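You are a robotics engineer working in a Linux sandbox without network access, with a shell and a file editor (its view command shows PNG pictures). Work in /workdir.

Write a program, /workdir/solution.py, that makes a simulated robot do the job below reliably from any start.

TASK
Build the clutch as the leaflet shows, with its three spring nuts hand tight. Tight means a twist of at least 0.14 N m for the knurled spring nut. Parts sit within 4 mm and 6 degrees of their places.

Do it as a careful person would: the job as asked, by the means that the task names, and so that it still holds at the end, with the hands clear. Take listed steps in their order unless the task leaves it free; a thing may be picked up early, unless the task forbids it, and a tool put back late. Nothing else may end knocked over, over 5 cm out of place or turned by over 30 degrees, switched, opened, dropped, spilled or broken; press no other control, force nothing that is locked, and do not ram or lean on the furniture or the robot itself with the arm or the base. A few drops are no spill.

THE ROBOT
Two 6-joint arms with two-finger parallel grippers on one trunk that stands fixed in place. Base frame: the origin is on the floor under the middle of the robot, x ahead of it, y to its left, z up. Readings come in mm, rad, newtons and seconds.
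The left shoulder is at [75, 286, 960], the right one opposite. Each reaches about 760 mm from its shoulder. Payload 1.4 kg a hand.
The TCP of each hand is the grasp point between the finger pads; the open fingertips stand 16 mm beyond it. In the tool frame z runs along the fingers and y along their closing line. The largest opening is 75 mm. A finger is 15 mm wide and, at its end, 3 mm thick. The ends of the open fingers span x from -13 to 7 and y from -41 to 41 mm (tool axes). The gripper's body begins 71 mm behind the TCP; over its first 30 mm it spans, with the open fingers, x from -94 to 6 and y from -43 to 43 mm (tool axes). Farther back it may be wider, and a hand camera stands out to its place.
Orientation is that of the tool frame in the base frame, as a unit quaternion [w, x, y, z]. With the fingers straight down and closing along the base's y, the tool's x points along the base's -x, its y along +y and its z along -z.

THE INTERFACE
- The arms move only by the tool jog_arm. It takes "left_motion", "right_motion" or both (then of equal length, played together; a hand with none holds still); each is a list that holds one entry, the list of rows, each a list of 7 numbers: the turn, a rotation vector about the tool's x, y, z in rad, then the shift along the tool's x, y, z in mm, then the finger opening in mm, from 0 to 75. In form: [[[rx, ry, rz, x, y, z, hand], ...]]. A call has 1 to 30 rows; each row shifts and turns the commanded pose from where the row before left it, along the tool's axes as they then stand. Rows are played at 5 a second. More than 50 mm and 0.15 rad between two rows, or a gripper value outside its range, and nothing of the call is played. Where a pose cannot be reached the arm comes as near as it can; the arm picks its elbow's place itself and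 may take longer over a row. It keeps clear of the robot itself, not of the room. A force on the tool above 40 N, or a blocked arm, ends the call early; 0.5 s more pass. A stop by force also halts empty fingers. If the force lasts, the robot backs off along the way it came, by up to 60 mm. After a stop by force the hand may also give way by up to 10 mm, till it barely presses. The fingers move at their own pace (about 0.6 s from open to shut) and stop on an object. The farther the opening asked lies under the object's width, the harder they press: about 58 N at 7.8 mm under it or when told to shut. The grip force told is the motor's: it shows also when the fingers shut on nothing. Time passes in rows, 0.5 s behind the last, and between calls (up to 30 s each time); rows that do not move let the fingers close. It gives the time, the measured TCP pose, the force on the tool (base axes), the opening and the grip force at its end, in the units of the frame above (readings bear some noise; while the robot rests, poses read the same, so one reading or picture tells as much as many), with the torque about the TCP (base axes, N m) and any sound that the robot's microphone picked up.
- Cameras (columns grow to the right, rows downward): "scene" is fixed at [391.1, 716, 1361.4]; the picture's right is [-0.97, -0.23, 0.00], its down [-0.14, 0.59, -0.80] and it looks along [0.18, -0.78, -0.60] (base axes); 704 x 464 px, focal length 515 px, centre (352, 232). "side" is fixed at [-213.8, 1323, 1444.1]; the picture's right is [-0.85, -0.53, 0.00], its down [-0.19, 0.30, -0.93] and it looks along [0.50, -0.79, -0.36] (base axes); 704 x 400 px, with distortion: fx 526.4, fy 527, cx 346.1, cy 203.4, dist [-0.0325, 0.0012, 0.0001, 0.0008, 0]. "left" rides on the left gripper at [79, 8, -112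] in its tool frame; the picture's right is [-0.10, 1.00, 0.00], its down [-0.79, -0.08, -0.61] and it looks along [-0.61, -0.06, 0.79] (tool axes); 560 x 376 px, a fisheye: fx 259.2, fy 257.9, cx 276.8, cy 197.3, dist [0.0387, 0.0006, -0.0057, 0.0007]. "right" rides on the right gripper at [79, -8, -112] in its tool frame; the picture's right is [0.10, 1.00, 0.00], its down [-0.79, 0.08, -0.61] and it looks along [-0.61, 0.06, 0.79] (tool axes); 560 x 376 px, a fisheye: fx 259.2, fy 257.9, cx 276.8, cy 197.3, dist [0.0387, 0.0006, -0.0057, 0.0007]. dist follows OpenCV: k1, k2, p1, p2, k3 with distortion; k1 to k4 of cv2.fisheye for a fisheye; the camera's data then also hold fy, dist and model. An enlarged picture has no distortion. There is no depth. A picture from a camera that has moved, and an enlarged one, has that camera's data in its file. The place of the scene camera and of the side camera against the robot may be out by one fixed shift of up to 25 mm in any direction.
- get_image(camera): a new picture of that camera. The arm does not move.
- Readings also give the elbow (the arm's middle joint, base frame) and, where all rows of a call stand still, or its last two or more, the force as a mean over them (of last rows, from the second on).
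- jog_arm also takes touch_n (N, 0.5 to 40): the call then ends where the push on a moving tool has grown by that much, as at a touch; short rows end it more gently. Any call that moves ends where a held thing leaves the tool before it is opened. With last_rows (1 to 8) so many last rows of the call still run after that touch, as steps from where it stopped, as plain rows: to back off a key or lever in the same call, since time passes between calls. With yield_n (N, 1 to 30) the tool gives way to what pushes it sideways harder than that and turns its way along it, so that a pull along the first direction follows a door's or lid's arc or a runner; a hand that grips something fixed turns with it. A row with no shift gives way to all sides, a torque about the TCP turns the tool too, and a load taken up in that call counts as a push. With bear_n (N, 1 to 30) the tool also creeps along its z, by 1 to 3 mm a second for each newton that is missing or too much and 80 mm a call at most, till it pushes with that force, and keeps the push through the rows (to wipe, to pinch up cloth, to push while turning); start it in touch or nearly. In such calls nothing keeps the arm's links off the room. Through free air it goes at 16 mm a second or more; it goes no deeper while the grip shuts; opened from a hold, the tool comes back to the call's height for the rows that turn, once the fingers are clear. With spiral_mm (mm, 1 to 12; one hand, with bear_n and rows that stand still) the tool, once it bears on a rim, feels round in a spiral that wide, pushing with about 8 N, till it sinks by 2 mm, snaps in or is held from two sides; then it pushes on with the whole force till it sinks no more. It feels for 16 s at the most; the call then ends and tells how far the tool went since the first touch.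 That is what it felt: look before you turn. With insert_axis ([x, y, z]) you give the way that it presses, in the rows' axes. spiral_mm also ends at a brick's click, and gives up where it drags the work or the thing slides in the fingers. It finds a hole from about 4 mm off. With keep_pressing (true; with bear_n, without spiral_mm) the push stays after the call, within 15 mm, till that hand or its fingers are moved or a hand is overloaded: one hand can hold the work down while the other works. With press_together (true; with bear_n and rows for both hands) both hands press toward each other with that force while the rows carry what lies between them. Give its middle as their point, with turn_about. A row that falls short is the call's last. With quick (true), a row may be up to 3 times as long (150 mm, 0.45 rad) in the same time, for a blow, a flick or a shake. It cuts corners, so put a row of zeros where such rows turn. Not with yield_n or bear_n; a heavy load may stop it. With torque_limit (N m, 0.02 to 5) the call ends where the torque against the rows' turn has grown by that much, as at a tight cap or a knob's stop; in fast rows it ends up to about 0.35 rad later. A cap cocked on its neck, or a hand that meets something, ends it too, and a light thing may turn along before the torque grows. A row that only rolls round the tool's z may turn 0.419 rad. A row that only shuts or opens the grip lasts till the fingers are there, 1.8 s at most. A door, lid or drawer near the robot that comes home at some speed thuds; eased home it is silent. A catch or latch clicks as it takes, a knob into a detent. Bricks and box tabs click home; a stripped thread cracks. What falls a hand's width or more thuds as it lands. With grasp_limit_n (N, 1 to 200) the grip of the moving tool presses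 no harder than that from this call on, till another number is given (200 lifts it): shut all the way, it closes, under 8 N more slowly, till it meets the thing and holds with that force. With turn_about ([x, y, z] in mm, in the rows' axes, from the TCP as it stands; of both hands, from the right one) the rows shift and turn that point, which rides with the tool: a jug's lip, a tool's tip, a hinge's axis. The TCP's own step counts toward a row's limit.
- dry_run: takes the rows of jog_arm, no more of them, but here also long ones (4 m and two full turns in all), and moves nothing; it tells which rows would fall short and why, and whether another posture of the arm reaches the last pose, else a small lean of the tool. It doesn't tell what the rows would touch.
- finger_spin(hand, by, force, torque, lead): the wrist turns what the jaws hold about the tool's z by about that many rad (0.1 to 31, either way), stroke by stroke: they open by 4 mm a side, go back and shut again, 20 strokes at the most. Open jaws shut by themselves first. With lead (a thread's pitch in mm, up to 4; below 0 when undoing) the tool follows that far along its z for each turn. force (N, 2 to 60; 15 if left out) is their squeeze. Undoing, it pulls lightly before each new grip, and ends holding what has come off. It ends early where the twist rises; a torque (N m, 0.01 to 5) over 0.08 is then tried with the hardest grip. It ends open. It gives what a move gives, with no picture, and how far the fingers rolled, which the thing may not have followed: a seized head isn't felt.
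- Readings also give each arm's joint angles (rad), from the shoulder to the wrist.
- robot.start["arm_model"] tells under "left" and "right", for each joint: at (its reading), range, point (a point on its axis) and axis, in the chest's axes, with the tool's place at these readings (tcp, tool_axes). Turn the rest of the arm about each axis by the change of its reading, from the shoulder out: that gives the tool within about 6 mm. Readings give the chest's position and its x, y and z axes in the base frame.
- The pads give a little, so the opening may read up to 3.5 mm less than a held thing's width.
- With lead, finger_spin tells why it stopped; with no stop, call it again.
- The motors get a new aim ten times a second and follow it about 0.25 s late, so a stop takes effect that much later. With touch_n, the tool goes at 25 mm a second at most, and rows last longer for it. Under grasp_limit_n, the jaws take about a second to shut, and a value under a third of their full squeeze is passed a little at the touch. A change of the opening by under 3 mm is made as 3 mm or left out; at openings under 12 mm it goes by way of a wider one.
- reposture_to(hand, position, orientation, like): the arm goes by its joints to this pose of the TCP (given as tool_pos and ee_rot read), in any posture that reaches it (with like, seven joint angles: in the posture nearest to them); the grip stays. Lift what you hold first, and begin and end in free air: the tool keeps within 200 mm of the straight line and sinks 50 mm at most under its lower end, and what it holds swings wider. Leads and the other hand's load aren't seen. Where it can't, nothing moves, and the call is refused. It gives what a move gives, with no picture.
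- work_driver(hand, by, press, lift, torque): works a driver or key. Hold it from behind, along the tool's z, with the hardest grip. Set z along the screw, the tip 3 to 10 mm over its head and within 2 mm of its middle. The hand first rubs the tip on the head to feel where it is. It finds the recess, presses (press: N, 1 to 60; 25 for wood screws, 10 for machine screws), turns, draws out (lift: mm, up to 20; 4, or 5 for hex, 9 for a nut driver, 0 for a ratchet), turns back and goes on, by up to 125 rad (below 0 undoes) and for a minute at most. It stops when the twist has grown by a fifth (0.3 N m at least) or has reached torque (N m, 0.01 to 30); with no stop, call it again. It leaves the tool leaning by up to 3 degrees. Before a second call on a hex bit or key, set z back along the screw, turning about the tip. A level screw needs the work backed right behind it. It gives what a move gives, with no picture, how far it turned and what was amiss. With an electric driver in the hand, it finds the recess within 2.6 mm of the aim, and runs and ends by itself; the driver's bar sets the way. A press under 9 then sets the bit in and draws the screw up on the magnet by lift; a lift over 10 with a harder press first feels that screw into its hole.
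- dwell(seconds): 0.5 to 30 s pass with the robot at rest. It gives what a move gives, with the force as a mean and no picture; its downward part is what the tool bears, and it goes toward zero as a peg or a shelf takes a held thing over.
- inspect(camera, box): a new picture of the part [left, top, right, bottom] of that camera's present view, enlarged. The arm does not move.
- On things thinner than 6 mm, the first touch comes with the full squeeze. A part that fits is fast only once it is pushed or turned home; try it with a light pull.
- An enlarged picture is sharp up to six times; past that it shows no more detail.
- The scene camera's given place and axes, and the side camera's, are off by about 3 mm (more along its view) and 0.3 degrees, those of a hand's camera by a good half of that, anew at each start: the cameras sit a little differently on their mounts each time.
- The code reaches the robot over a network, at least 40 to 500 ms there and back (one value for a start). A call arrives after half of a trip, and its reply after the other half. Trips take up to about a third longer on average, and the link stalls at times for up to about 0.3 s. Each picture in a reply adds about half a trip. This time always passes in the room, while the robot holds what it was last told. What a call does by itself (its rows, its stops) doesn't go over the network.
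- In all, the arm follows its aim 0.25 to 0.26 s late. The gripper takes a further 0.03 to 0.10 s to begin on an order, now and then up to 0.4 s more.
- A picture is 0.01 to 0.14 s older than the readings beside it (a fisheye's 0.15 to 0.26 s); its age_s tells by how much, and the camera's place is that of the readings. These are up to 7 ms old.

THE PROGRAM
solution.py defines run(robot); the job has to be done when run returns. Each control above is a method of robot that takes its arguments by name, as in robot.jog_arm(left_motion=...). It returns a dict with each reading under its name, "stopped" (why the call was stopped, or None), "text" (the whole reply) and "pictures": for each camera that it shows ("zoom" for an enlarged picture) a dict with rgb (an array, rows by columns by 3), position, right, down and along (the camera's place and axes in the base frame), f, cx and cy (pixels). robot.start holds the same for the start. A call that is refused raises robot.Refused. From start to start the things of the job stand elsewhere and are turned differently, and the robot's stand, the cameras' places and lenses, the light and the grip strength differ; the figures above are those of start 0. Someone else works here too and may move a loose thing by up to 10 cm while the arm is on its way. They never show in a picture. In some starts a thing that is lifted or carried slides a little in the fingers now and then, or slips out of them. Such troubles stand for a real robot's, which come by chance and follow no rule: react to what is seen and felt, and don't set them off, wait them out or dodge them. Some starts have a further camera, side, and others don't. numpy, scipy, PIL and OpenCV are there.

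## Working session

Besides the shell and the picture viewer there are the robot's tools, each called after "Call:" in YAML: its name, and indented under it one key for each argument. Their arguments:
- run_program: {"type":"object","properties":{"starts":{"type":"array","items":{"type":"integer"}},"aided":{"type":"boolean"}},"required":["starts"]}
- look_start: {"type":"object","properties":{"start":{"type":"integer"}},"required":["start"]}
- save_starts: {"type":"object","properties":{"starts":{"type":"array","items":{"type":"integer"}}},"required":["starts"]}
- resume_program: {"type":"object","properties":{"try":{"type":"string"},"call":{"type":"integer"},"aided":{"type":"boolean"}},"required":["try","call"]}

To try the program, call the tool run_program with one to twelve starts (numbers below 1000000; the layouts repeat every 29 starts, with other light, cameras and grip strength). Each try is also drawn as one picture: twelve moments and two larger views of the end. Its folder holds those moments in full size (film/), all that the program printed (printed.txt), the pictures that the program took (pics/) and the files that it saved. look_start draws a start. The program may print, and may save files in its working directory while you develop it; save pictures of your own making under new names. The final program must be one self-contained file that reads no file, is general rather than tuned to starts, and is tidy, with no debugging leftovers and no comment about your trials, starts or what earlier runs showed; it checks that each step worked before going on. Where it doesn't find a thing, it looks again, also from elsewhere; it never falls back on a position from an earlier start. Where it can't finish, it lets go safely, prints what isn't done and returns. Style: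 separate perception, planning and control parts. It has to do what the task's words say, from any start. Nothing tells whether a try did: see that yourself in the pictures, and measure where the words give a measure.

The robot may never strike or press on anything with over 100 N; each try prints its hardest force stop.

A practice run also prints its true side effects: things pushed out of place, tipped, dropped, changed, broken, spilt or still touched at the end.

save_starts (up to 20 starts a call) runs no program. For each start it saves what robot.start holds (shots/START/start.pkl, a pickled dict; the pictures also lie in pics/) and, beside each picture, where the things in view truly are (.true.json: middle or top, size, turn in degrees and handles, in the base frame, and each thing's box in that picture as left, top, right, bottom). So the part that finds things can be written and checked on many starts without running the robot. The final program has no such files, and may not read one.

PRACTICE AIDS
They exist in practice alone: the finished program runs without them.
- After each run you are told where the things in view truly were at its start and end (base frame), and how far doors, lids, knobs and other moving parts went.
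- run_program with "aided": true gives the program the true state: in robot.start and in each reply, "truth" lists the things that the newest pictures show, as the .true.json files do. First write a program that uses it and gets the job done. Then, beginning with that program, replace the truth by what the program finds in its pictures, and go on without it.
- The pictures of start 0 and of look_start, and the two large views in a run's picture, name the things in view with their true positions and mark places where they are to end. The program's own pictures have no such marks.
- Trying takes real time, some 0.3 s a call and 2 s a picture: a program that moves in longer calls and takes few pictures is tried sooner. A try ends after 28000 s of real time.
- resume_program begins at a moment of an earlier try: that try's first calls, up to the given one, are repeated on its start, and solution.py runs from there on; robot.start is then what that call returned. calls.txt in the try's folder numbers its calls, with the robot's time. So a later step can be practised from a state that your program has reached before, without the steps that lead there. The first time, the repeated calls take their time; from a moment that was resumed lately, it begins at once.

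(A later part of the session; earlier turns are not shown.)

```bash
cd /workdir && cat src/f_plan.py
```

```text
from e_world import *


# ======================================================================================
# PLANNING 1: where to look from
# ======================================================================================
CLEAR_Z = TABLE_Z + 125.0
ARMS_APART = 150.0


def tool_axes(azimuth, pitch):
    """Fingers that lean from straight down by pitch toward the azimuth, and close level."""
    return rot_z(azimuth) @ rot([0, -pitch, 0]) @ np.diag([-1.0, 1.0, -1.0])


def frames(p, R):
    T = np.zeros(np.broadcast_shapes(np.shape(p)[:-1], np.shape(R)[:-2]) + (4, 4))
    T[..., :3, :3], T[..., :3, 3], T[..., 3, 3] = R, p, 1.0
    return T


def lowest(poses, points):
    """The height of the lowest of some points that ride with each pose."""
    return (poses[..., 2, :3] @ points.T).min(-1) + poses[..., 2, 3]


def apart(first, second):
    return float(np.linalg.norm(first[:, None] - second, axis=2).min())


def sightline(bearing, elevation):
    return np.cos(elevation) * heading(bearing) + np.sin(elevation) * UP


def viewpoint(arm, target, radius, wished, distance, avoided=None):
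    """A tool pose above the work whose camera sees a disc from near a wished direction and distance."""
    turns = np.array([tool_axes(arm.azimuth_of(target) + a, p)
                      for a in rad(np.arange(-100, 101, 10)) for p in rad(np.arange(-32, 41, 8))])
    least = max(np.arctan(radius / distance), rad(10))
    rays = unit([(-np.tan(least + more), np.tan(aside), 1.0) for more in rad([0, 6, 12]) for aside in rad([0, -18, 18])])
    turn, ray, factor = (a.ravel() for a in np.meshgrid(range(len(turns)), range(len(rays)), [1, 1.12, 1.25, 1.45]))
    R, ray = turns[turn], rays[ray]
    poses = frames(target - np.einsum("nij,nj->ni", R, arm.mount[:3, 3] + distance * factor[:, None] * ray), R)
    q, margin = arm.postures(poses)
    cost = (np.arccos(np.clip(-np.einsum("nij,nj->ni", R, ray) @ wished, -1, 1)) + np.log(factor)
            + np.maximum(0.3 - margin, 0) + 0.2 * np.abs(ray[:, 1]) + 0.6 * np.abs(ray[:, 0] + 0.25)
            + 0.05 * np.abs(q[:, 5]) + 0.03 * np.abs(q - arm.q).max(1))
    usable = np.flatnonzero((margin > 0.12) & (lowest(poses, arm.outline) > CLEAR_Z))
    for i in usable[np.argsort(cost[usable])]:
        if avoided is None or apart(arm.kinematics.skeleton(q[i]), avoided) > ARMS_APART:
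            return poses[i]
    return None


# ======================================================================================
# PLANNING 2: how to hold a part, and how to get it from where it is to where it goes
# ======================================================================================
Grip = collections.namedtuple("Grip", "pose width cost")
Hold = collections.namedtuple("Hold", "cost tool part opening")
Move = collections.namedtuple("Move", "cost arm width pick place")
NO_HOLD = Hold(np.inf, None, None, None)


def axis_grips(height, pad, width, pitches, azimuths=(0,)):
    """Grips across the axis at a height, with a point of the pads (x, z) there."""
    turns = [tool_axes(rad(a), rad(p)) for a in azimuths for p in pitches]
    return [Grip(frame(height * UP - R @ [pad[0], 0.0, pad[1]], R), width, 0.0) for R in turns]


def ring_grips(radius, width, thickness, azimuth=0.0):
    """Grips across a ring's width; the fingertips bite below it, and the pads' contact is centred on a radius."""
    grips = []
    outline = np.array([(FINGER_BACK, 0, FINGER_END), (FINGER_FRONT, 0, FINGER_END), (-26.0, 0, -10.8), (7.5, 0, -10.8)])
    for side, pitch, (bite, risk) in itertools.product((-1, 1), range(5, 61, 5), ((5.5, 0.0), (4.0, 0.6))):
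        ahead, _, up = (outline @ tool_axes(0.0, rad(pitch)).T).T
        level = up[0] + bite + thickness / 2
        contact = (np.interp(level, up[:3], ahead[:3]) + np.interp(level, up[::3], ahead[::3])) / 2
        facing = azimuth + side * np.pi / 2
        position = polar(radius, azimuth, thickness / 2 - level) - contact * heading(facing)
        grips.append(Grip(frame(position, tool_axes(facing, rad(pitch))), width, risk))
    return grips


ANY_PITCH = range(-180, 180, 5)
GRIPS = {FRICTION: ring_grips(49.7, 13.5, 3.0, rad(22.5)),
         STEEL: ring_grips(49.2, 13.0, 2.0),
         PRESSURE: axis_grips(22.0, (2.5, 12.0), 15.5, range(0, 66, 5), range(0, 120, 10)),
         LIFTER: axis_grips(17.0, (2.0, 10.5), 15.5, ANY_PITCH),
         CUP: axis_grips(21.3, (1.5, 9.0), 25.0, range(-115, 116, 5)) + axis_grips(8.0, (2.5, 12.0), 21.0, range(120, 241, 5)),
         SPRING: axis_grips(25.0, (2.5, 12.0), 15.5, range(-90, 91, 5)),
         NUT: axis_grips(9.0, (2.5, 12.0), 18.3, range(-90, 91, 5)) + axis_grips(4.1, (2.5, 12.0), 18.3, range(95, 266, 5))}
HIGHEST_DROP = {FRICTION: 34.0, STEEL: 32.0, LIFTER: 10.0, PRESSURE: 7.0, CUP: 15.0, SPRING: 14.0, NUT: 0.0}
NUT_OPENING = 28.0
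SAFE_LEAN = {CUP: 18.0, NUT: 30.0, SPRING: 7.0}


class Room:
    """What a hand has to keep clear of near a point."""

    def __init__(self, world, centre, but=None):
        near = [(shape, pose) for shape, pose in world.solids(but) if norm((pose[:3, 3] - centre)[:2]) < 220 + shape.radius]
        self.solids = [(shape, inv(pose), shape.bounds(pose)[:, 2].max(), shape.middle(pose)) for shape, pose in near]
        self.cloud = np.vstack([np.zeros((0, 3))] + [apply(pose, shape.cloud) for shape, pose in near])
        self.back = world.bench()[:, 0].max()

    def clearance(self, tool, opening):
        """The hand's least distance from anything, beyond the berths that its pieces want; 6 mm is plenty."""
        model = hand(round(opening))
        corners, berths = apply(tool, model.corners.reshape(-1, 3)), np.repeat(model.BERTHS, 8)
        low = corners[:, 2] - berths
        least = min(6.0, low.min() - TABLE_Z, self.back - corners[:, 0].max())
        for shape, back, top, middle in self.solids:
            near = (low < top + 6) & (np.linalg.norm(corners - middle, axis=1) < shape.radius + shape.height / 2 + 10)
            if near.any():
                least = min(least, (shape.distance(apply(back, corners[near])) - berths[near]).min())
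        if least < 0:
            return least
        points = apply(inv(tool), self.cloud[self.cloud[:, 2] > low.min() - 6])
        return min(least, model.clearance(points[(points[:, 2] < 22) & (np.abs(points[:, 1]) < 55)]))


def strain(arm, tools):
    """What tool poses cost an arm, which must also be able to rise from them; infinite if out of its reach."""
    bottom = lowest(tools, hand(30).corners.reshape(-1, 3))
    q, margin = arm.postures(tools)
    raised = frames(tools[..., :3, 3] + np.maximum(CLEAR_Z + 20 - bottom, 0)[..., None] * UP, tools[..., :3, :3])
    margin = np.minimum(margin, arm.postures(raised)[1] + 0.03)
    pitch = np.arccos(np.clip(-tools[..., 2, 2], -1, 1))
    cost = 4 * np.maximum(0.25 - margin, 0) + 0.1 * np.abs(q[..., 5]) + 0.5 * np.maximum(pitch - rad(25), 0)
    return np.where((margin > 0.055) & (bottom > TABLE_Z - 35), cost, np.inf)


class Site:
    """The ways for an arm to hold a shape at one pose, with each of some grips.

    The part may be let go up to a drop above the pose, or leaning. The hand also has to clear a sweep about the vertical."""

    def __init__(self, arm, room, shape, pose, grips, spares, drop=0.0, leans=(0.0,), sweep=()):
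        self.room, self.grips, self.spares, self.drop, self.sweep, self.pivot = room, grips, spares, drop, sweep, pose[:3, 3]
        held = np.array([grip.pose for grip in grips])[:, None]
        tools = np.concatenate([self.leaning(pose @ shape.turns @ held, rad(lean), shape.radius) for lean in leans], 1)
        self.tools, self.known = tools, {}
        self.costs = np.max([strain(arm, turned(np.eye(4), a * UP, self.pivot) @ tools) for a in (0.0, *sweep)], 0)
        self.costs += np.repeat(np.abs(leans) / (np.abs(leans).max() + 1e-9), len(shape.turns))

    def leaning(self, tools, angle, radius):
        """Tool poses turned about their closing line through the part's foot, which stays clear of the floor."""
        R = Rotation.from_rotvec(angle * tools[..., :3, 1].reshape(-1, 3)).as_matrix().reshape(tools.shape[:2] + (3, 3))
        return frames(self.pivot + radius * abs(np.sin(angle)) * UP - R @ self.pivot, R) @ tools

    def clearance(self, tool, opening, width):
        least = self.room.clearance(tool, opening)
        others = [turned(tool, a * UP, self.pivot) for a in self.sweep] + [shifted(tool, h * UP) for h in (8, 20)]
        for other, gap in [(tool, width)] + [(other, opening) for other in others]:
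            least = min(least, self.room.clearance(other, gap)) if least > 0 else least
        return least

    def best(self, k):
        """The best hold with grip k."""
        if k not in self.known:
            grip, best, found = self.grips[k], NO_HOLD, 0
            for i in np.argsort(self.costs[k]):
                if self.costs[k, i] >= best.cost or found >= 6:
                    break
                hold = min((self.fitted(grip, self.tools[k, i], self.costs[k, i], spare) for spare in self.spares),
                           key=lambda other: other.cost)
                best, found = min(best, hold, key=lambda other: other.cost), found + (hold is not NO_HOLD)
            self.known[k] = best
        return self.known[k]

    def fitted(self, grip, tool, cost, spare):
        """A hold at the height, up to the allowed drop, that best trades the drop against the hand's room."""
        best, rise, opening = NO_HOLD, 0.0, grip.width + spare
        while True:
            raised = shifted(tool, rise * UP)
            clear = self.clearance(raised, opening, grip.width)
            total = cost + 0.06 * rise + 0.35 * max(2.5 - clear, 0) + 0.08 * (max(self.spares) - spare)
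            if clear > 0.3 and total < best.cost:
                best = Hold(total, raised, raised @ inv(grip.pose), opening)
            if clear > 2.3 or rise >= self.drop:
                return best
            rise = min(rise + max(2.0 - clear, 0.8), self.drop)


class Planner:
    def __init__(self, arms, world):
        self.arms, self.world = list(arms), world

    def pick_site(self, arm, thing, pose):
        room = Room(self.world, pose[:3, 3], but=thing)
        return Site(arm, room, thing.shape, pose, GRIPS[thing.shape], (13.0, 8.0))

    def seat_site(self, arm, thing, seat, grips):
        pose, shape = self.world.basket @ seat, thing.shape
        return Site(arm, Room(self.world, pose[:3, 3], but=thing), shape, pose, grips, (7.0,), HIGHEST_DROP[shape],
                    sweep=rad([-20.0, -40.0]) if shape is NUT else ())

    def rest_site(self, arm, thing, pose, grips):
        lean = SAFE_LEAN.get(thing.shape, 0.0) * (tilt_of(pose) < 0.1)
        return Site(arm, Room(self.world, pose[:3, 3], but=thing), thing.shape, pose, grips, (8.0,), 3.0,
                    lean * np.array([0, -0.5, 0.5, -1, 1]) if lean else (0.0,))

    @staticmethod
    def link(arm, source, target):
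        """The best move between two sites, or None."""
        own = np.array([grip.cost for grip in source.grips])
        bounds, best, found = own + source.costs.min(1) + target.costs.min(1), None, 0
        for k in np.argsort(bounds):
            if bounds[k] >= (best.cost if best else np.inf) or found >= 8:
                break
            if source.best(k) is not NO_HOLD and target.best(k) is not NO_HOLD:
                cost, found = own[k] + source.best(k).cost + target.best(k).cost, found + 1
                if not best or cost < best.cost:
                    best = Move(cost, arm, source.grips[k].width, source.best(k), target.best(k))
        return best

    def picks(self, thing, pose):
        sites = [(arm, self.pick_site(arm, thing, way)) for arm in self.arms for way in thing.shape.ways_up(pose)]
        return [(arm, site) for arm, site in sites if np.isfinite(site.costs).any()]

    def cheapest(self, picks, target):
        """The best move from any of some pick sites to the site that a function gives for an arm."""
        targets = {arm: target(arm) for arm in {arm for arm, _ in picks}}
        moves = (self.link(arm, site, targets[arm]) for arm, site in picks)
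        return min(filter(None, moves), key=lambda move: move.cost, default=None)

    def to_seat(self, thing, picks, seat):
        return self.cheapest(picks, lambda arm: self.seat_site(arm, thing, seat, GRIPS[thing.shape]))

    def to_rest(self, thing, picks, pose):
        return self.cheapest(picks, lambda arm: self.rest_site(arm, thing, pose, GRIPS[thing.shape]))

    def free_spots(self, thing):
        """Places to put a thing down: a plate on free rails, a small part on flat ground near either arm or both."""
        world, others = self.world, self.world.solids(but=thing)
        if thing.shape in PLATES:
            return sorted(world.rests(but=thing), key=lambda rest: norm(rest - thing.middle))
        trays = [(shape, pose) for shape, pose in others if isinstance(shape, Tray)]
        grid = list(itertools.product(range(-165, 126, 12), range(-165, 166, 12), [0]))
        points = np.vstack([apply(pose, grid) for _, pose in trays])
        points[:, 2] = world.floor(points)
        cloud = np.vstack([apply(pose, shape.cloud) for shape, pose in others])
        room = cKDTree(cloud[:, :2]).query(points[:, :2])[0]
        points, room = points[(room > 19) & (points[:, 2] < TRAY_Z + 1)], room[(room > 19) & (points[:, 2] < TRAY_Z + 1)]
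        reach = np.array([np.linalg.norm((points - arm.kinematics.base)[:, :2], axis=1) for arm in self.arms])
        own = np.argmin([norm((thing.middle - arm.kinematics.base)[:2]) for arm in self.arms])
        spots = []
        for cost, count in ((np.abs(reach[own] - 400), 3), (reach.max(0), 2), (np.abs(reach[1 - own] - 400), 1)):
            cost = cost - 3 * np.minimum(room, 35)
            for _ in range(count):
                spots.append(points[cost.argmin()])
                cost = cost + 1000 * (np.linalg.norm(points - spots[-1], axis=1) < 45)
        return spots

    def standing(self, thing):
        return [frame(spot) for spot in self.free_spots(thing)]

    def lying(self, thing):
        """Poses in which a small part would lie on the free spots, the ones across the arms' reach first."""
        shape, poses = thing.shape, []
        for aside, spot in itertools.product(rad([90, -90, 60, -60, 120, -120, 30, -30, 150, -150, 0, 180]), self.free_spots(thing)[:2]):
            arm = min(self.arms, key=lambda arm: norm((spot - arm.kinematics.base)[:2]))
            pose = frame(R=rot_z(arm.azimuth_of(spot) + aside) @ rot([0, rad(LYING[shape]), 0]))
            poses.append(shifted(pose, spot - [*shape.middle(pose)[:2], lowest(pose, shape.cloud)]))
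        return poses

    def next_move(self, thing, seat):
        """The move that seats a thing, or else one that puts it down in a better way; and that resting pose."""
        picks = self.picks(thing, thing.pose)
        direct = self.to_seat(thing, picks, seat)
        if direct or not picks:
            return direct, None
        handy = [pose for pose in self.standing(thing) if self.to_seat(thing, self.picks(thing, pose), seat)]
        for pose in handy:
            move = self.to_rest(thing, picks, pose)
            if move:
                return move, pose
        fallback = None, None
        for pose in self.lying(thing) if thing.shape in LYING else []:
            move = self.to_rest(thing, picks, pose)
            if move:
                later = self.picks(thing, pose)
                if any(self.to_rest(thing, later, upright) for upright in handy[:3]):
                    return move, pose
                fallback = fallback if fallback[0] else (move, pose)
        return fallback

    def placing(self, arm, thing, width, seat=None, rest=None):
        """The best hold for letting go of the held thing, as it now sits in the hand, at a seat or a resting pose."""
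        grips = [Grip(inv(self.world.estimator.local("part")), width, 0.0)]
        site = self.seat_site(arm, thing, seat, grips) if rest is None else self.rest_site(arm, thing, rest, grips)
        return None if site.best(0) is NO_HOLD else site.best(0)

    def dumping(self, arm, thing, lean):
        """A free spot, and the tool pose that brings whatever the hand holds down to the ground there."""
        held = thing.shape.middle(self.world.estimator.local("part"))
        for spot, pitch in itertools.product(self.free_spots(thing), rad([15, 30, 45, 0])):
            R = rot(lean * heading(arm.azimuth_of(spot))) @ tool_axes(arm.azimuth_of(spot), pitch)
            tool = frame(spot - [*(R @ held)[:2], lowest(frame(R=R), arm.outline) - 2.0], R)
            if np.isfinite(strain(arm, tool)) and Room(self.world, spot, but=thing).clearance(tool, arm.gap + 15) > 0:
                return spot, tool
        return None, None

    def seat(self, shape):
        """Where the next part of a shape goes, in the basket's frame; a nut is first set on its stud's end."""
        built = self.world.built
        stack = FLOOR + sum(other.height for other, _ in built if other in (FRICTION, STEEL))
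        if shape in PLATES or shape is LIFTER:
            return frame((FLOOR if shape is LIFTER else stack) * UP)
        plate = next(pose for other, pose in built if other is PRESSURE)
        stud = next(stud for stud in STUDS if all(other is not shape or norm(pose[:2, 3] - stud[:2]) > 10 for other, pose in built))
        guides = [pose[:3, 3] for other, pose in built if other is CUP] if shape is SPRING else apply(plate, STUDS)
        guide = min(guides, key=lambda point: norm((point - stud)[:2]))
        share, height = {CUP: (0.6, CUP_SEAT), SPRING: (1.0, CUP_SEAT + 1.5), NUT: (0.0, NUT_START)}[shape]
        return frame([*(stud + share * (guide - stud))[:2], height])

    def strokes(self, nut, widest=rad(90)):
        """The arm, its grip at the start of a clockwise stroke and the angle of the stroke that turns a nut best."""
        pose = frame([*nut.pose[:2, 3], TABLE_Z + NUT_SEAT])
        room, step, best = Room(self.world, pose[:3, 3], but=nut), rad(5), (-np.inf, None, None, 0.0)
        for arm, pitch in itertools.product(self.arms, range(5, 71, 5)):
            azimuths = deg(arm.azimuth_of(pose[:3, 3])) + np.arange(70, -71, -5)
            grips = np.array([grip.pose for grip in axis_grips(7.5, (1.5, 10.0), 18.3, [pitch], azimuths)])
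            costs, run = strain(arm, pose @ grips), []
            for i in range(len(grips)):
                free = costs[i] < 1.1 and room.clearance(pose @ grips[i], NUT_OPENING) > 2.0
                run = (run + [i])[-int(widest / step) - 1:] if free else []
                worth = step * len(run) - 0.5 * costs[run].max(initial=0.0)
                if len(run) > 4 and worth > best[0]:
                    best = worth, arm, grips[run[0]], step * (len(run) - 1)
        return best[1:]
```

```bash
cd /workdir && cat src/i_work.py src/j_job.py
```

```text
from h_look import *


# ======================================================================================
# CONTROL 3: picking, placing and turning
# ======================================================================================
SQUEEZE = {FRICTION: 25.0, STEEL: 25.0, PRESSURE: 50.0, LIFTER: 30.0, CUP: 30.0, SPRING: 25.0, NUT: 30.0}
RUNNING_SQUEEZE, TIGHTENING_SQUEEZE, TIGHT_TWIST = 14.0, 55.0, 0.22
# For each part: the height at which it first meets the clutch, and how well (mm, degrees) it is lined up there.
ENTRIES = {FRICTION: (WALL_TOP, 0.55, 0.6), STEEL: (WALL_TOP, 0.55, 0.8), LIFTER: (BOSS_TOP, 0.5, 1.5),
           PRESSURE: (HUB_TOP, 0.5, 0.6), CUP: (STUD_TOP, 0.5, 1.2), SPRING: (CUP_SEAT + CUP.height, 0.6, 1.2),
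           NUT: (STUD_TOP, 0.4, 0.8)}


class Worker:
    def __init__(self, rig, world, scout, planner):
        self.rig, self.world, self.scout, self.planner = rig, world, scout, planner
        self.estimator = rig.estimator

    def approach(self, arm, thing, tool, opening, look):
        """Bring the open fingers down around the followed thing, looking at it on the way; tool is the planned pose."""
        world, planned = self.world, thing.pose

        def goal(height=0.0):
            return shifted(thing.shape.untwisted(world.part, planned) @ inv(planned) @ tool, height * UP)
        tips = lowest(tool, hand(round(opening)).corners[:2].reshape(-1, 3))
        above = 7.0 + (thing.shape.bounds(planned)[:, 2].max() - tips if thing.shape is not PRESSURE else 11.0)
        arm.travel(goal(above + 40), opening)
        seen = look()
        arm.shift(arm.miss(goal(above + 2), PAD))
        arm.hang = arm.read[2, 3] - arm.command[2, 3]
        if not {True: True, False: False, None: seen}[look()]:
            raise Lost(f"the {thing.shape.name} is no longer where it was", thing.middle)
        arm.settle(goal(above), PAD, 1.0, 4.0, 1.0)
        arm.lower(goal(), PAD, 5.0)
        before = goal()
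        if look() is False or norm(offset(goal(), before)[:3]) > 4:
            raise Trouble(f"the {thing.shape.name} moved as the fingers came down")
        if not arm.settle(goal(), PAD, 1.0, 1.0, 1.2, tries=5) and norm(arm.miss(goal(), PAD)[:3]) > 2.5:
            raise Trouble(f"the fingers did not get around the {thing.shape.name}")

    def pick(self, move, thing):
        arm, world = move.arm, self.world
        way = max(thing.shape.ways_up(thing.pose), key=lambda pose: pose[:3, 2] @ move.pick.part[:3, 2])
        if way is not thing.pose:
            self.estimator.reference["part"] = self.estimator.reference["part"] @ inv(thing.pose) @ way
            thing.pose = world.part
        self.approach(arm, thing, move.pick.tool, move.pick.opening, lambda: world.sight(self.scout.part_view(arm.name), thing))
        tell("before grip", world, thing)  # DEV
        arm.set_opening(0.0, grasp_limit_n=SQUEEZE[thing.shape])
        log("grip", arm.gap, "expected", move.width)  # DEV
        if not -4.0 < arm.gap - move.width < 2.5:
            arm.set_opening(move.pick.opening)
            world.unfollow()
            raise Trouble(f"the grip on the {thing.shape.name} failed")
        self.estimator.hand_over(arm)
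        self.estimator.loosen("part", world.slip([0.4, 1.2, 0.4], [2.0, 1.0, 2.0]))
        arm.load, arm.load_gap = thing.shape, arm.gap
        arm.shift(45 * UP, 6.0)
        if world.sight(self.scout.part_view(arm.name, 14.0), thing) is False:
            raise Trouble(f"the {thing.shape.name} does not sit well in the hand")
        log("in hand", fmt(offset(thing.shape.untwisted(self.estimator.local("part"), inv(move.pick.tool) @ thing.pose), inv(move.pick.tool) @ thing.pose)))  # DEV

    def aim(self, hold, wanted):
        """The tool pose that gives the held part a wanted pose, and the part's foot in the tool's frame."""
        held = self.world.followed.shape.untwisted(self.estimator.local("part"), inv(hold.tool) @ hold.part)
        return wanted @ inv(held), held[:3, 3]

    def let_go(self, arm, opening):
        """Open the fingers and rise clear; the part stays on the map where it was."""
        self.estimator.hand_over(None)
        arm.load = None
        arm.set_opening(opening)
        arm.shift((30 + max(arm.pressing, 0)) * UP, 5.0)

    def withdraw(self):
        """Take empty hands straight up out of the work."""
        self.world.unfollow()
        for arm in self.rig.arms.values():
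            if lowest(arm.pose, arm.outline) < TABLE_Z + STUD_TOP + 20:
                if arm.opening == 0 and arm.gap > 1:
                    arm.set_opening(arm.gap + 8.0)
                arm.shift((30 + max(arm.pressing, 0)) * UP, 5.0)

    def put_down(self, arm, thing, width, rest):
        """Set the held thing down at a resting pose on the bench."""
        hold = self.planner.placing(arm, thing, width, rest=rest)
        if hold is None:
            raise Trouble(f"the {thing.shape.name} cannot be put down as it sits in the hand")
        arm.travel(self.aim(hold, shifted(hold.part, 20 * UP))[0])
        self.scout.sight_fixtures(arm, rest[:3, 3])
        self.world.sight(self.scout.part_view(arm.name), thing)
        arm.settle(*self.aim(hold, shifted(hold.part, 10 * UP)), 2.0, 4.0, 1.2)
        arm.lower(*self.aim(hold, shifted(hold.part, -0.7 * UP)), most=4.0)
        self.let_go(arm, hold.opening)
        self.world.unfollow()
        thing.pose = shifted(rest, 0.0) if tilt_of(rest) < 0.1 and not thing.shape.period else thing.pose
        tell("put down", self.world, thing)  # DEV

    def unload(self, arm, thing):
        """Get a part out of the hand after a mishap: upright if it can be, else gently on free ground as it is."""
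        world, shape = self.world, thing.shape
        arm.shift(40 * UP, 5.0)
        self.estimator.loosen("part", world.slip(3.0, 10.0))
        if arm.gap > 6 and world.sight(self.scout.part_view(arm.name, 20.0), thing):
            for rest in self.planner.standing(thing):
                if self.planner.placing(arm, thing, arm.gap + 1.0, rest=rest):
                    return self.put_down(arm, thing, arm.gap + 1.0, rest)
        hanging = shape in PLATES and arm.gap < 6
        if hanging:
            world.assume_hanging()
        spot, tool = self.planner.dumping(arm, thing, rad(25) * hanging)
        if tool is None:
            raise Trouble(f"there is no place to put the {shape.name} down")
        arm.travel(shifted(tool, 25 * UP))
        arm.lower(shifted(tool, -10 * hanging * UP), PAD, most=5.0)
        self.let_go(arm, min(arm.gap + 15.0, 75.0))
        raise Lost(f"the {shape.name} had to be laid down", spot)

    def line_up(self, arm, hold, wanted, cameras):
        """Hold the part at a pose in the basket's frame, as pictures taken at rest confirm."""
        _, across, turn_deg = ENTRIES[self.world.followed.shape]
        for _ in range(5):
            arm.settle(*self.aim(hold, self.world.basket @ wanted), across, 2.5, turn_deg)
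            if not self.scout.watch(arm, cameras):
                raise Trouble("the part in the hand cannot be seen")
            miss = arm.miss(*self.aim(hold, self.world.basket @ wanted))
            log("  lined", fmt(miss))  # DEV
            if norm(miss[:2]) < across + 0.15 and norm(miss[3:]) < rad(1.3 * turn_deg):
                return
            cameras = ()

    def insert(self, arm, thing, width, seat):
        """Lower the held part into its seat as far as the fingers allow, and tell the pose at which it was let go."""
        world, shape = self.world, thing.shape
        hold = self.planner.placing(arm, thing, width, seat=seat)
        if hold is None:
            raise Trouble(f"the {shape.name} cannot be seated as it sits in the hand")
        release, entry = inv(world.basket) @ hold.part, ENTRIES[shape][0]
        log("placing", fpose(release), "pitch %.0f" % deg(np.arccos(-hold.tool[2, 2])), "cost", hold.cost)  # DEV

        def at(height, aside=(0.0, 0.0)):
            return frame([*(release[:2, 3] + aside), height], release[:3, :3])
        high = self.aim(hold, world.basket @ at(STUD_TOP + 10))[0]
        self.scout.post_witness(arm, [shifted(high, 60 * UP), hold.tool])
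        arm.travel(high)
        self.scout.watch(arm, (arm.other.name,))
        hover = max(entry + 5.0, release[2, 3])
        if hover < STUD_TOP:
            arm.settle(*self.aim(hold, world.basket @ at(STUD_TOP + 8)), 1.0, 4.0, 1.2)
            arm.lower(*self.aim(hold, world.basket @ at(hover + 1.0)), 7.0)
        outward = apply(frame(R=world.basket[:3, :3].T), unit(hold.tool[:3, 1] @ skew(UP)))[:2]
        for aside in (0.0, 0.0, 1.0, -1.0, 2.0, -2.0):
            self.line_up(arm, hold, at(hover, aside * outward), (arm.other.name,))
            left = arm.lower(*self.aim(hold, world.basket @ at(release[2, 3] - (shape is NUT), aside * outward)), patience=6)
            tell("lowered", world, thing)  # DEV
            if release[2, 3] + left < max(entry - 1.5, release[2, 3] + 2.0) + (shape is NUT) and (shape is not CUP or left < 6):
                break
            log("BLOCKED", left)  # DEV
            arm.shift((hover - release[2, 3] - left + arm.pressing + 14) * UP, 5.0)
            self.estimator.loosen("part", world.slip(0.7, 2.0))
        else:
            raise Trouble(f"the {shape.name} does not go in")
        if shape is NUT:
            arm.play(self.turn_commands(arm, world.part[:3, 3], rad(-40), rad(5)))
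        else:
            world.sight(self.scout.part_view(arm.name), thing)
        release = inv(world.basket) @ world.part
        log("release", fpose(release))  # DEV
        self.let_go(arm, hold.opening)
        return release

    @staticmethod
    def turn_commands(arm, axis_point, angle, step):
        """Commands that turn the tool about the vertical through a point, and follow a thread of 1 mm."""
        start, lag = arm.pose, offset(arm.command, arm.read)
        count = int(np.ceil(abs(angle) / step))
        turns = angle * np.arange(1, count + 1) / count
        return [nudged(arm.reading_for(shifted(turned(start, a * UP, axis_point), a / (2 * np.pi) * UP)), lag) for a in turns]

    def reach_nut(self, nut):
        """Bring open fingers around a nut on its stud, at the start of a stroke; tell the arm, the grip and the stroke."""
        arm, grip, stroke = self.planner.strokes(nut)
        if arm is None:
            raise Trouble("a nut is out of reach")
        log("strokes", arm.name, "pitch %.0f" % deg(np.arccos(-grip[2, 2])), "stroke %.0f" % deg(stroke))  # DEV
        nut.pose = frame(nut.pose[:3, 3])
        tool = nut.pose @ grip
        self.scout.post_witness(arm, [shifted(tool, 60 * UP), tool, turned(tool, -stroke * UP, nut.pose[:3, 3])])
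        self.world.loose.append(nut)
        self.estimator.track("part", nut.pose, spread([0.5, 0.5, 1.5], [0.5, 0.5, 0.1]))
        self.world.followed = nut
        self.approach(arm, nut, tool, NUT_OPENING, lambda: bool(self.scout.watch(arm)) or None)
        return arm, grip, stroke

    def run_down(self, nut):
        """Turn a nut down its stud with a light grip, stroke by stroke, until it no longer sinks."""
        arm, grip, stroke = self.reach_nut(nut)
        foot, start = self.world.part[:3, 3], self.world.part[2, 3]
        turned_by = 0.0
        while turned_by < 2 * np.pi * (start - TABLE_Z - NUT_SEAT + 0.3):
            there = self.turn_commands(arm, foot, -stroke, 0.135)
            back = [shifted(pose, -stroke / (2 * np.pi) * UP * (i + 1) / len(there)) for i, pose in enumerate(there[-2::-1] + [arm.command])]
            commands = [arm.command] + there + there[-1:] * 2 + back + back[-1:]
            openings = [0.0] * (len(there) + 2) + [NUT_OPENING] * (len(back) + 2)
            if arm.play(commands, openings, grasp_limit_n=RUNNING_SQUEEZE):
                raise Trouble("a stroke on a nut was cut short")
            turned_by += stroke - rad(3)
            foot[2] = max(start - turned_by / (2 * np.pi), TABLE_Z + NUT_SEAT)
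            log("  stroke", "%.0f" % deg(turned_by), fmt(arm.miss(frame(foot) @ grip, PAD)))  # DEV
            arm.settle(frame(foot) @ grip, PAD, 1.5, 2.0, 2.5, tries=3)
        self.world.followed.pose = frame(foot)
        tell("run down", self.world, nut)  # DEV
        return arm, frame(foot) @ grip, stroke

    def tighten(self, arm, tool, foot, stroke):
        """Turn with a hard grip until the twist stops the hand twice in a row; tell if it did."""
        stops = 0
        for _ in range(14):
            arm.settle(tool, PAD, 1.0, 1.5, 2.5, tries=4)
            arm.set_opening(0.0, grasp_limit_n=TIGHTENING_SQUEEZE)
            start = arm.pose
            reason = arm.play(self.turn_commands(arm, foot, -min(stroke, rad(59)), rad(2)), torque_limit=TIGHT_TWIST)
            log("  tighten", reason and reason[11:17], "turned %.1f" % deg(offset(arm.pose, start)[5]), "gap", arm.gap, "torque", LAST[0][arm.name + "_wrist_torque"])  # DEV
            tell("tightened", self.world, self.world.followed)  # DEV
            stops = stops + 1 if reason and "torque" in reason else 0
            arm.set_opening(NUT_OPENING)
            if stops == 2:
                return True
            arm.play(self.turn_commands(arm, foot, offset(tool, arm.pose)[5], 0.1))
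        return False
from i_work import *


# ======================================================================================
# THE JOB
# ======================================================================================
class Hopeless(Exception):
    """The job cannot be finished."""


class Job:
    def __init__(self, robot):
        self.rig = Rig(robot)
        self.world = World(self.rig.estimator)
        self.scout = Scout(self.rig, self.world)
        self.planner = Planner(self.rig.arms.values(), self.world)
        self.worker = Worker(self.rig, self.world, self.scout, self.planner)
        self.lost_at = None

    def choose(self, shape):
        """The handiest loose part of a shape; the bench is searched if one was lost or none is known."""
        world, near, self.lost_at = self.world, self.lost_at, None
        known = any(thing.shape is shape for thing in world.loose)
        if near is not None or not known:
            self.scout.search([shape], near, rounds=1 if known else 3)
        things = [thing for thing in world.loose if thing.shape is shape]
        if not things:
            raise Hopeless(f"no {shape.name} was found")
        return min(things, key=lambda thing: (not world.on_clutch(thing), thing.failures,
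                                              world.rest_height(thing) is None, -thing.middle[1]))

    @staticmethod
    def guesses(shape, seat, release):
        """Poses that a part may have after it was let go: in its seat, stuck at the entry, or jammed askew."""
        home = frame(seat[:3, 3], rot_z(yaw_of(release)))
        rise = max(min(ENTRIES[shape][0], release[2, 3]) - seat[2, 3], 3.0)
        poses = [home, shifted(home, rise * UP)]
        if shape in PLATES:
            poses += [turned(shifted(home, rise / 2 * UP), rise / 115 * heading(a)) for a in np.arange(6) * np.pi / 3]
        if shape is SPRING:
            poses += [home @ frame(R=rot_z(a)) for a in rad([120, -120])]
        return poses

    def confirm(self, arm, thing, seat, release):
        """The pose in the basket of a part that has left the hand there; it must be in its seat."""
        world, shape, pose = self.world, thing.shape, None
        world.forget(thing)
        for aside in (0, 45, -45):
            found = self.scout.find_seated(arm, shape, self.guesses(shape, seat, release), aside)
            tell("seated", world, thing, world.basket @ seat)  # DEV
            if at_home(found, seat):
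                return found
            pose = pose if found is None else found
        if pose is None:
            raise Lost(f"the {shape.name} is not in its seat", world.basket[:3, 3])
        thing.pose = world.basket @ pose
        world.loose.append(thing)
        raise Trouble(f"the {shape.name} has not gone home")

    def screw_down(self, nut, pose):
        """Run a nut down its stud and tighten it, until it is both tight and seen to be down."""
        seat = frame([*pose[:2, 3], NUT_SEAT])
        for _ in range(4):
            nut.pose = self.world.basket @ frame([*seat[:2, 3], pose[2, 3]])
            try:
                arm, tool, stroke = self.worker.run_down(nut)
                tight = self.worker.tighten(arm, tool, nut.pose[:3, 3], stroke)
            except Trouble as trouble:
                log("TROUBLE", trouble)  # DEV
                arm, tight = self.scout.nearest_arm(nut.middle), False
            self.worker.withdraw()
            self.world.forget(nut)
            pose = self.scout.find_seated(arm, NUT, [shifted(seat, h * UP) for h in (0, 3, 6)], 0)
            log("TIGHT", tight)  # DEV
            if pose is None:
                raise Lost("a nut has come off its stud", nut.middle)
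            if tight and abs(pose[2, 3] - NUT_SEAT) < 1.2:
                return seat
        raise Hopeless("a nut does not go down its stud")

    def try_part(self, thing, seat):
        """Move a part once, into its seat or to where it can be gripped better."""
        world, shape = self.world, thing.shape
        self.scout.study(thing)
        move, rest = self.planner.next_move(thing, seat)
        if move is None:
            raise Trouble(f"the {shape.name} cannot be gripped")
        log("MOVE", shape.name, fpose(thing.pose), move.arm.name, "cost", move.cost, "pitch %.0f" % deg(np.arccos(-move.pick.tool[2, 2])), "rest", rest is not None and fpose(rest))  # DEV
        self.worker.pick(move, thing)
        if rest is not None:
            return self.worker.put_down(move.arm, thing, move.width, rest)
        try:
            release = self.worker.insert(move.arm, thing, move.width, seat)
        except Lost:
            release = inv(world.basket) @ world.part
            if norm((release - seat)[:2, 3]) > 12:
                raise
            self.worker.withdraw()
        pose = self.confirm(move.arm, thing, seat, release)
        if shape is NUT:
            seat = pose = self.screw_down(thing, frame([*seat[:2, 3], pose[2, 3]]))
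        world.built.append((shape, frame([*pose[:2, 3], seat[2, 3]], rot_z(yaw_of(pose)))))

    def recover(self, thing, trouble):
        """Free the hands after a step went wrong, and note where to look for a part that was lost."""
        for _ in range(3):
            log("TROUBLE", trouble)  # DEV
            if isinstance(trouble, Lost):
                self.world.forget(thing)
                self.lost_at = trouble.place
            try:
                for arm in self.rig.arms.values():
                    if arm.load:
                        self.worker.unload(arm, thing)
                return self.worker.withdraw()
            except Trouble as further:
                trouble = further
        raise Hopeless(str(trouble))

    def fit_next(self):
        count = len(self.world.built)
        for _ in range(12):
            thing = None
            try:
                thing = self.choose(LEAFLET[count])
                self.try_part(thing, self.planner.seat(thing.shape))
            except Trouble as trouble:
                if thing:
                    thing.failures += 1
                self.recover(thing, trouble)
            if len(self.world.built) > count:
                return
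        raise Hopeless(f"the {LEAFLET[count].name} could not be fitted")

    def assemble(self):
        while len(self.world.built) < len(LEAFLET):
            checkpoint(self, len(self.world.built))  # DEV
            self.fit_next()

    def clear_hands(self):
        for arm in self.rig.arms.values():
            try:
                arm.park()
            except Trouble as trouble:
                print(trouble)


def run(robot):
    job = Job(robot)
    try:
        job.scout.survey()
        log("SURVEYED", "missing", [s.name for s in job.world.missing(KINDS)])  # DEV
        job.assemble()
    except (Trouble, Hopeless) as trouble:
        log("GAVE UP", trouble)  # DEV
        left = collections.Counter(shape.name for shape in LEAFLET[len(job.world.built):])
        print(f"Not done, as {trouble}. Not fitted:", ", ".join(f"{count} x {name}" for name, count in left.items()))
    job.clear_hands()
```

```bash
cd /workdir
cat T; ./T 026 116 125 133 127 2>&1 | cut -c1-170 | head -90
```

```text
#!/usr/bin/env python3
"""trouble summary of runs: T 026 [start...]"""
import sys,glob,re,itertools
for d in sorted(glob.glob(f'/workdir/runs/{sys.argv[1]}_*')):
    if sys.argv[2:] and d.split('start')[-1] not in sys.argv[2:]:continue
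    L=open(d+'/log.txt').read().split('\n');cp='-';ev=[]
    for l in L:
        w=l.split()
        if 'CHECKPOINT' in l:cp=w[-1]
        m=re.search(r'(TROUBLE|GAVE UP|CRASH|BLOCKED|TIGHT False|resume refused)(.*)|(SURVEYED missing \[.+\])|(^\w+Error.*)',l)
        if m:
            t=(m.group(3) or m.group(4) or (m.group(1) if m.group(1) in('BLOCKED','CRASH','TIGHT False') else m.group(2).strip()))
            for a in('the ','knurled spring ','clutch ','spring c',' plate'):t=t.replace(a,'c' if a=='spring c' else '')
            ev.append((cp,t[:60],w[0]))
        if 'MOVE' in l and 'rest False' not in l:ev.append((cp,'setdown',w[0]))
    out=[f"[{k[0]}]{g[0][2]}s {k[1]}"+(f' x{len(g)}' if len(g)>1 else '') for k,g in((k,list(g)) for k,g in itertools.groupby(ev,lambda e:e[:2]))]
    print(d.split('/')[-1],'cp',cp,' '.join(L[-2].split()[:1]+L[-2].split()[3:]),'|','; '.join(out[:14]))
026_start116 cp 3 1601 cpu 135.16 rss 211 | [0]130s friction slipped out of left hand; [0]199s reposture_to was refused: it found no way there; nothing mov x2; [0]202s ri
026_start125 cp 15 2457 cpu 175.97 rss 208 | [-]133s SURVEYED missing ['spring']; [0]173s friction slipped out of left hand; [9]804s cup has swung round in left hand; [9]
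026_start127 cp 15 2137 cpu 128.36 rss 215 | [-]116s SURVEYED missing ['nut']; [5]403s lifter is no longer where it was; [5]432s setdown; [15]1729s nut moved as fingers c
026_start133 cp 14 1367 cpu 111.64 rss 212 | [7]593s BLOCKED; [14]1367s CRASH; [14]RecursionError:s RecursionError: maximum recursion depth exceeded
```

```bash
cd /workdir && grep -n -A14 -m1 "reposture_to was refused\|resume refused" runs/026_start116/log.txt | cut -c1-260; grep -B6 -m1 "resume refused" runs/026_start116/log.txt | cut -c1-260; echo; grep -B12 -m1 "did not get to its goal" runs/026_start125/log.txt | cut -c1-260; echo; grep -B8 -m1 CRASH runs/026_start133/log.txt | cut -c1-200
```

```text
127: 199 c115 resume refused reposture_to was refused: it found no way there; nothing moved
128- 200 c116 !! jog_arm right hand out of reach, approached as far as the arm can: row 1 (row 1: the arm would meet the other arm; short by 4.0 mm and 0.087 rad)
129- 200 c116 resume refused reposture_to was refused: it found no way there; nothing moved
130- 202 c117 !! jog_arm right hand out of reach, approached as far as the arm can: row 1 (row 1: the arm would meet the other arm; short by 4.0 mm and 0.087 rad)
131- 202 c117 TROUBLE the right arm did not get to its goal
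132- 202 c117 resume refused reposture_to was refused: it found no way there; nothing moved
133- 208 c118 travel right lag [ 3.1 -0.6 -7.2] [-0.2 -0.1  0.6] r 261
134- 210 c119 travel left lag [1.6 1.6 1.4] [ 0.  -0.4 -0.1] r 392
135- 210 c120 #74 left tray q 0.79 280 innov [-0.2  1.4 -0.1] [0.1 0.  0.1] sur 1
136- 210 c121 #75 identify_plate 0.25 friction plate [585.5  49.7 756.2] tilt 8.1 yaw 30.0
137- 210 c122 #76 identify_small 0.21 clutch lifter [581.  186.  751.3] tilt 20.6 yaw -59.3
138- 210 c123 #77 identify_small 0.00 None None
139- 210 c124 #78 identify_small 0.00 None None
140- 210 c125 #79 left plate q 0.80 396 innov [ 0.  -0.   1.2] [-0.1 -0.  -0. ] sur 3
141- 210 c125 MOVE friction plate [496.5 126.5 758. ] tilt 0.0 yaw 1.0 right cost 3.28 pitch 40 rest False
 190 c111 #70 identify_plate 0.20 friction plate [567.8 191.1 756.7] tilt 6.1 yaw 23.3
 190 c112 #71 identify_small 0.15 clutch spring [582.6 184.2 747.7] tilt 1.1 yaw 13.1
 190 c113 #72 identify_small 0.00 None None
 190 c114 #73 identify_small 0.00 None None
 190 c114 search ['friction plate'] [457. -89. 740.]
 199 c115 !! jog_arm right hand out of reach, approached as far as the arm can: row 14 (row 14: the arm would meet the other arm; short by 4.0 mm and 0.07 rad)
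 199 c115 resume refused reposture_to was refused: it found no way there; nothing moved

1094 c815 #332 right spring q 0.79 196 innov [-0.2 -0.1 -0. ] [0.  0.  0.5] sur 0
1099 c816 travel right lag [-2.6  0.7  3.4] [ 0.3 -0.  -0.5] r 202
1099 c817 #333 right tray q 0.77 176 innov [0.8 1.4 0.7] [ 0.  -0.1  0.2] sur 3
1099 c818 #334 right spring q 0.68 225 innov [1.3 0.8 0. ] [ 0.  -0.1 -0. ] sur 1
1103 c819 !! jog_arm right hand out of reach, approached as far as the arm can: row 13 (row 13: the arm would meet the robot's body; short by 4.0 mm and 0.07 rad)
1108 c821 travel right lag [ 1.2 -0.2  0.2] [ 0.   0.  -0.1] r 193
1108 c822 #335 right tray q 0.69 213 innov [ 0.7 -1.6  0.2] [-0.1 -0.1 -0.1] sur 4
1108 c823 #336 right spring q 0.75 213 innov [ 0.4 -0.   0.3] [ 0.  -0.3  0.1] sur 0
1108 c823 MOVE clutch spring [ 267.8 -285.9  748.1] tilt 90.4 yaw -164.5 right cost 2.89 pitch 35 rest [ 438.4 -219.   749. ] tilt 0.0 yaw 0.0
1114 c824 !! jog_arm right hand out of reach, approached as far as the arm can: row 12 (row 12: the arm would meet the robot's body; short by 5.0 mm and 0.087 rad)
1116 c826 !! jog_arm right hand out of reach, approached as far as the arm can: row 1 (row 1: the arm would meet the robot's body; short by 6.0 mm and 0.07 rad)
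1118 c828 !! jog_arm right hand out of reach, approached as far as the arm can: row 1 (row 1: the arm would meet the robot's body; short by 7.0 mm and 0.07 rad)
1118 c828 TROUBLE the right arm did not get to its goal

1353 c1003 #364 right basket q 0.69 409 innov [-0.1  0.2  0.3] [ 0.1 -0.  -0. ] sur 1
1353 c1004 #365 right nut q 0.80 80 innov [ 0.1  0.1 -0. ] [-0.  0. -0.] sur 0
1353 c1005 #366 left basket q 0.62 445 innov [ 0.   0.1 -0. ] [0.  0.  0.1] sur 1
1353 c1005 #367 left nut q 0.77 68 innov [ 0.   0.1 -0.1] [-0. -0. -0.] sur 0
1353 c1005   lined [ 0.1 -0.5 -0.2] [-0.   0.1 -0.3]
1359 c1010   lower 0.1,-0.5,-9.5/-6 0.1,0.3,-8.3/-4 -0.5,-0.5,-7.9/-2 -0.3,-0.3,-5.9/-1 0.0,0.1,-4.5/1 -0.5,1.0,-0.3/-0 turn [-0. -0.  0.]
1359 c1011   TRUTH lowered (array([-0.1,  0.3,  1. ]), 'tilt', 0, 'believed 0', 'z', [828.0, 841.0], 'yaw', -26.0)
1362 c1012 release [-19.1 -11.3  87. ] tilt 0.1 yaw 110.1
1367 c1015 CRASH Traceback (most recent call last):
```

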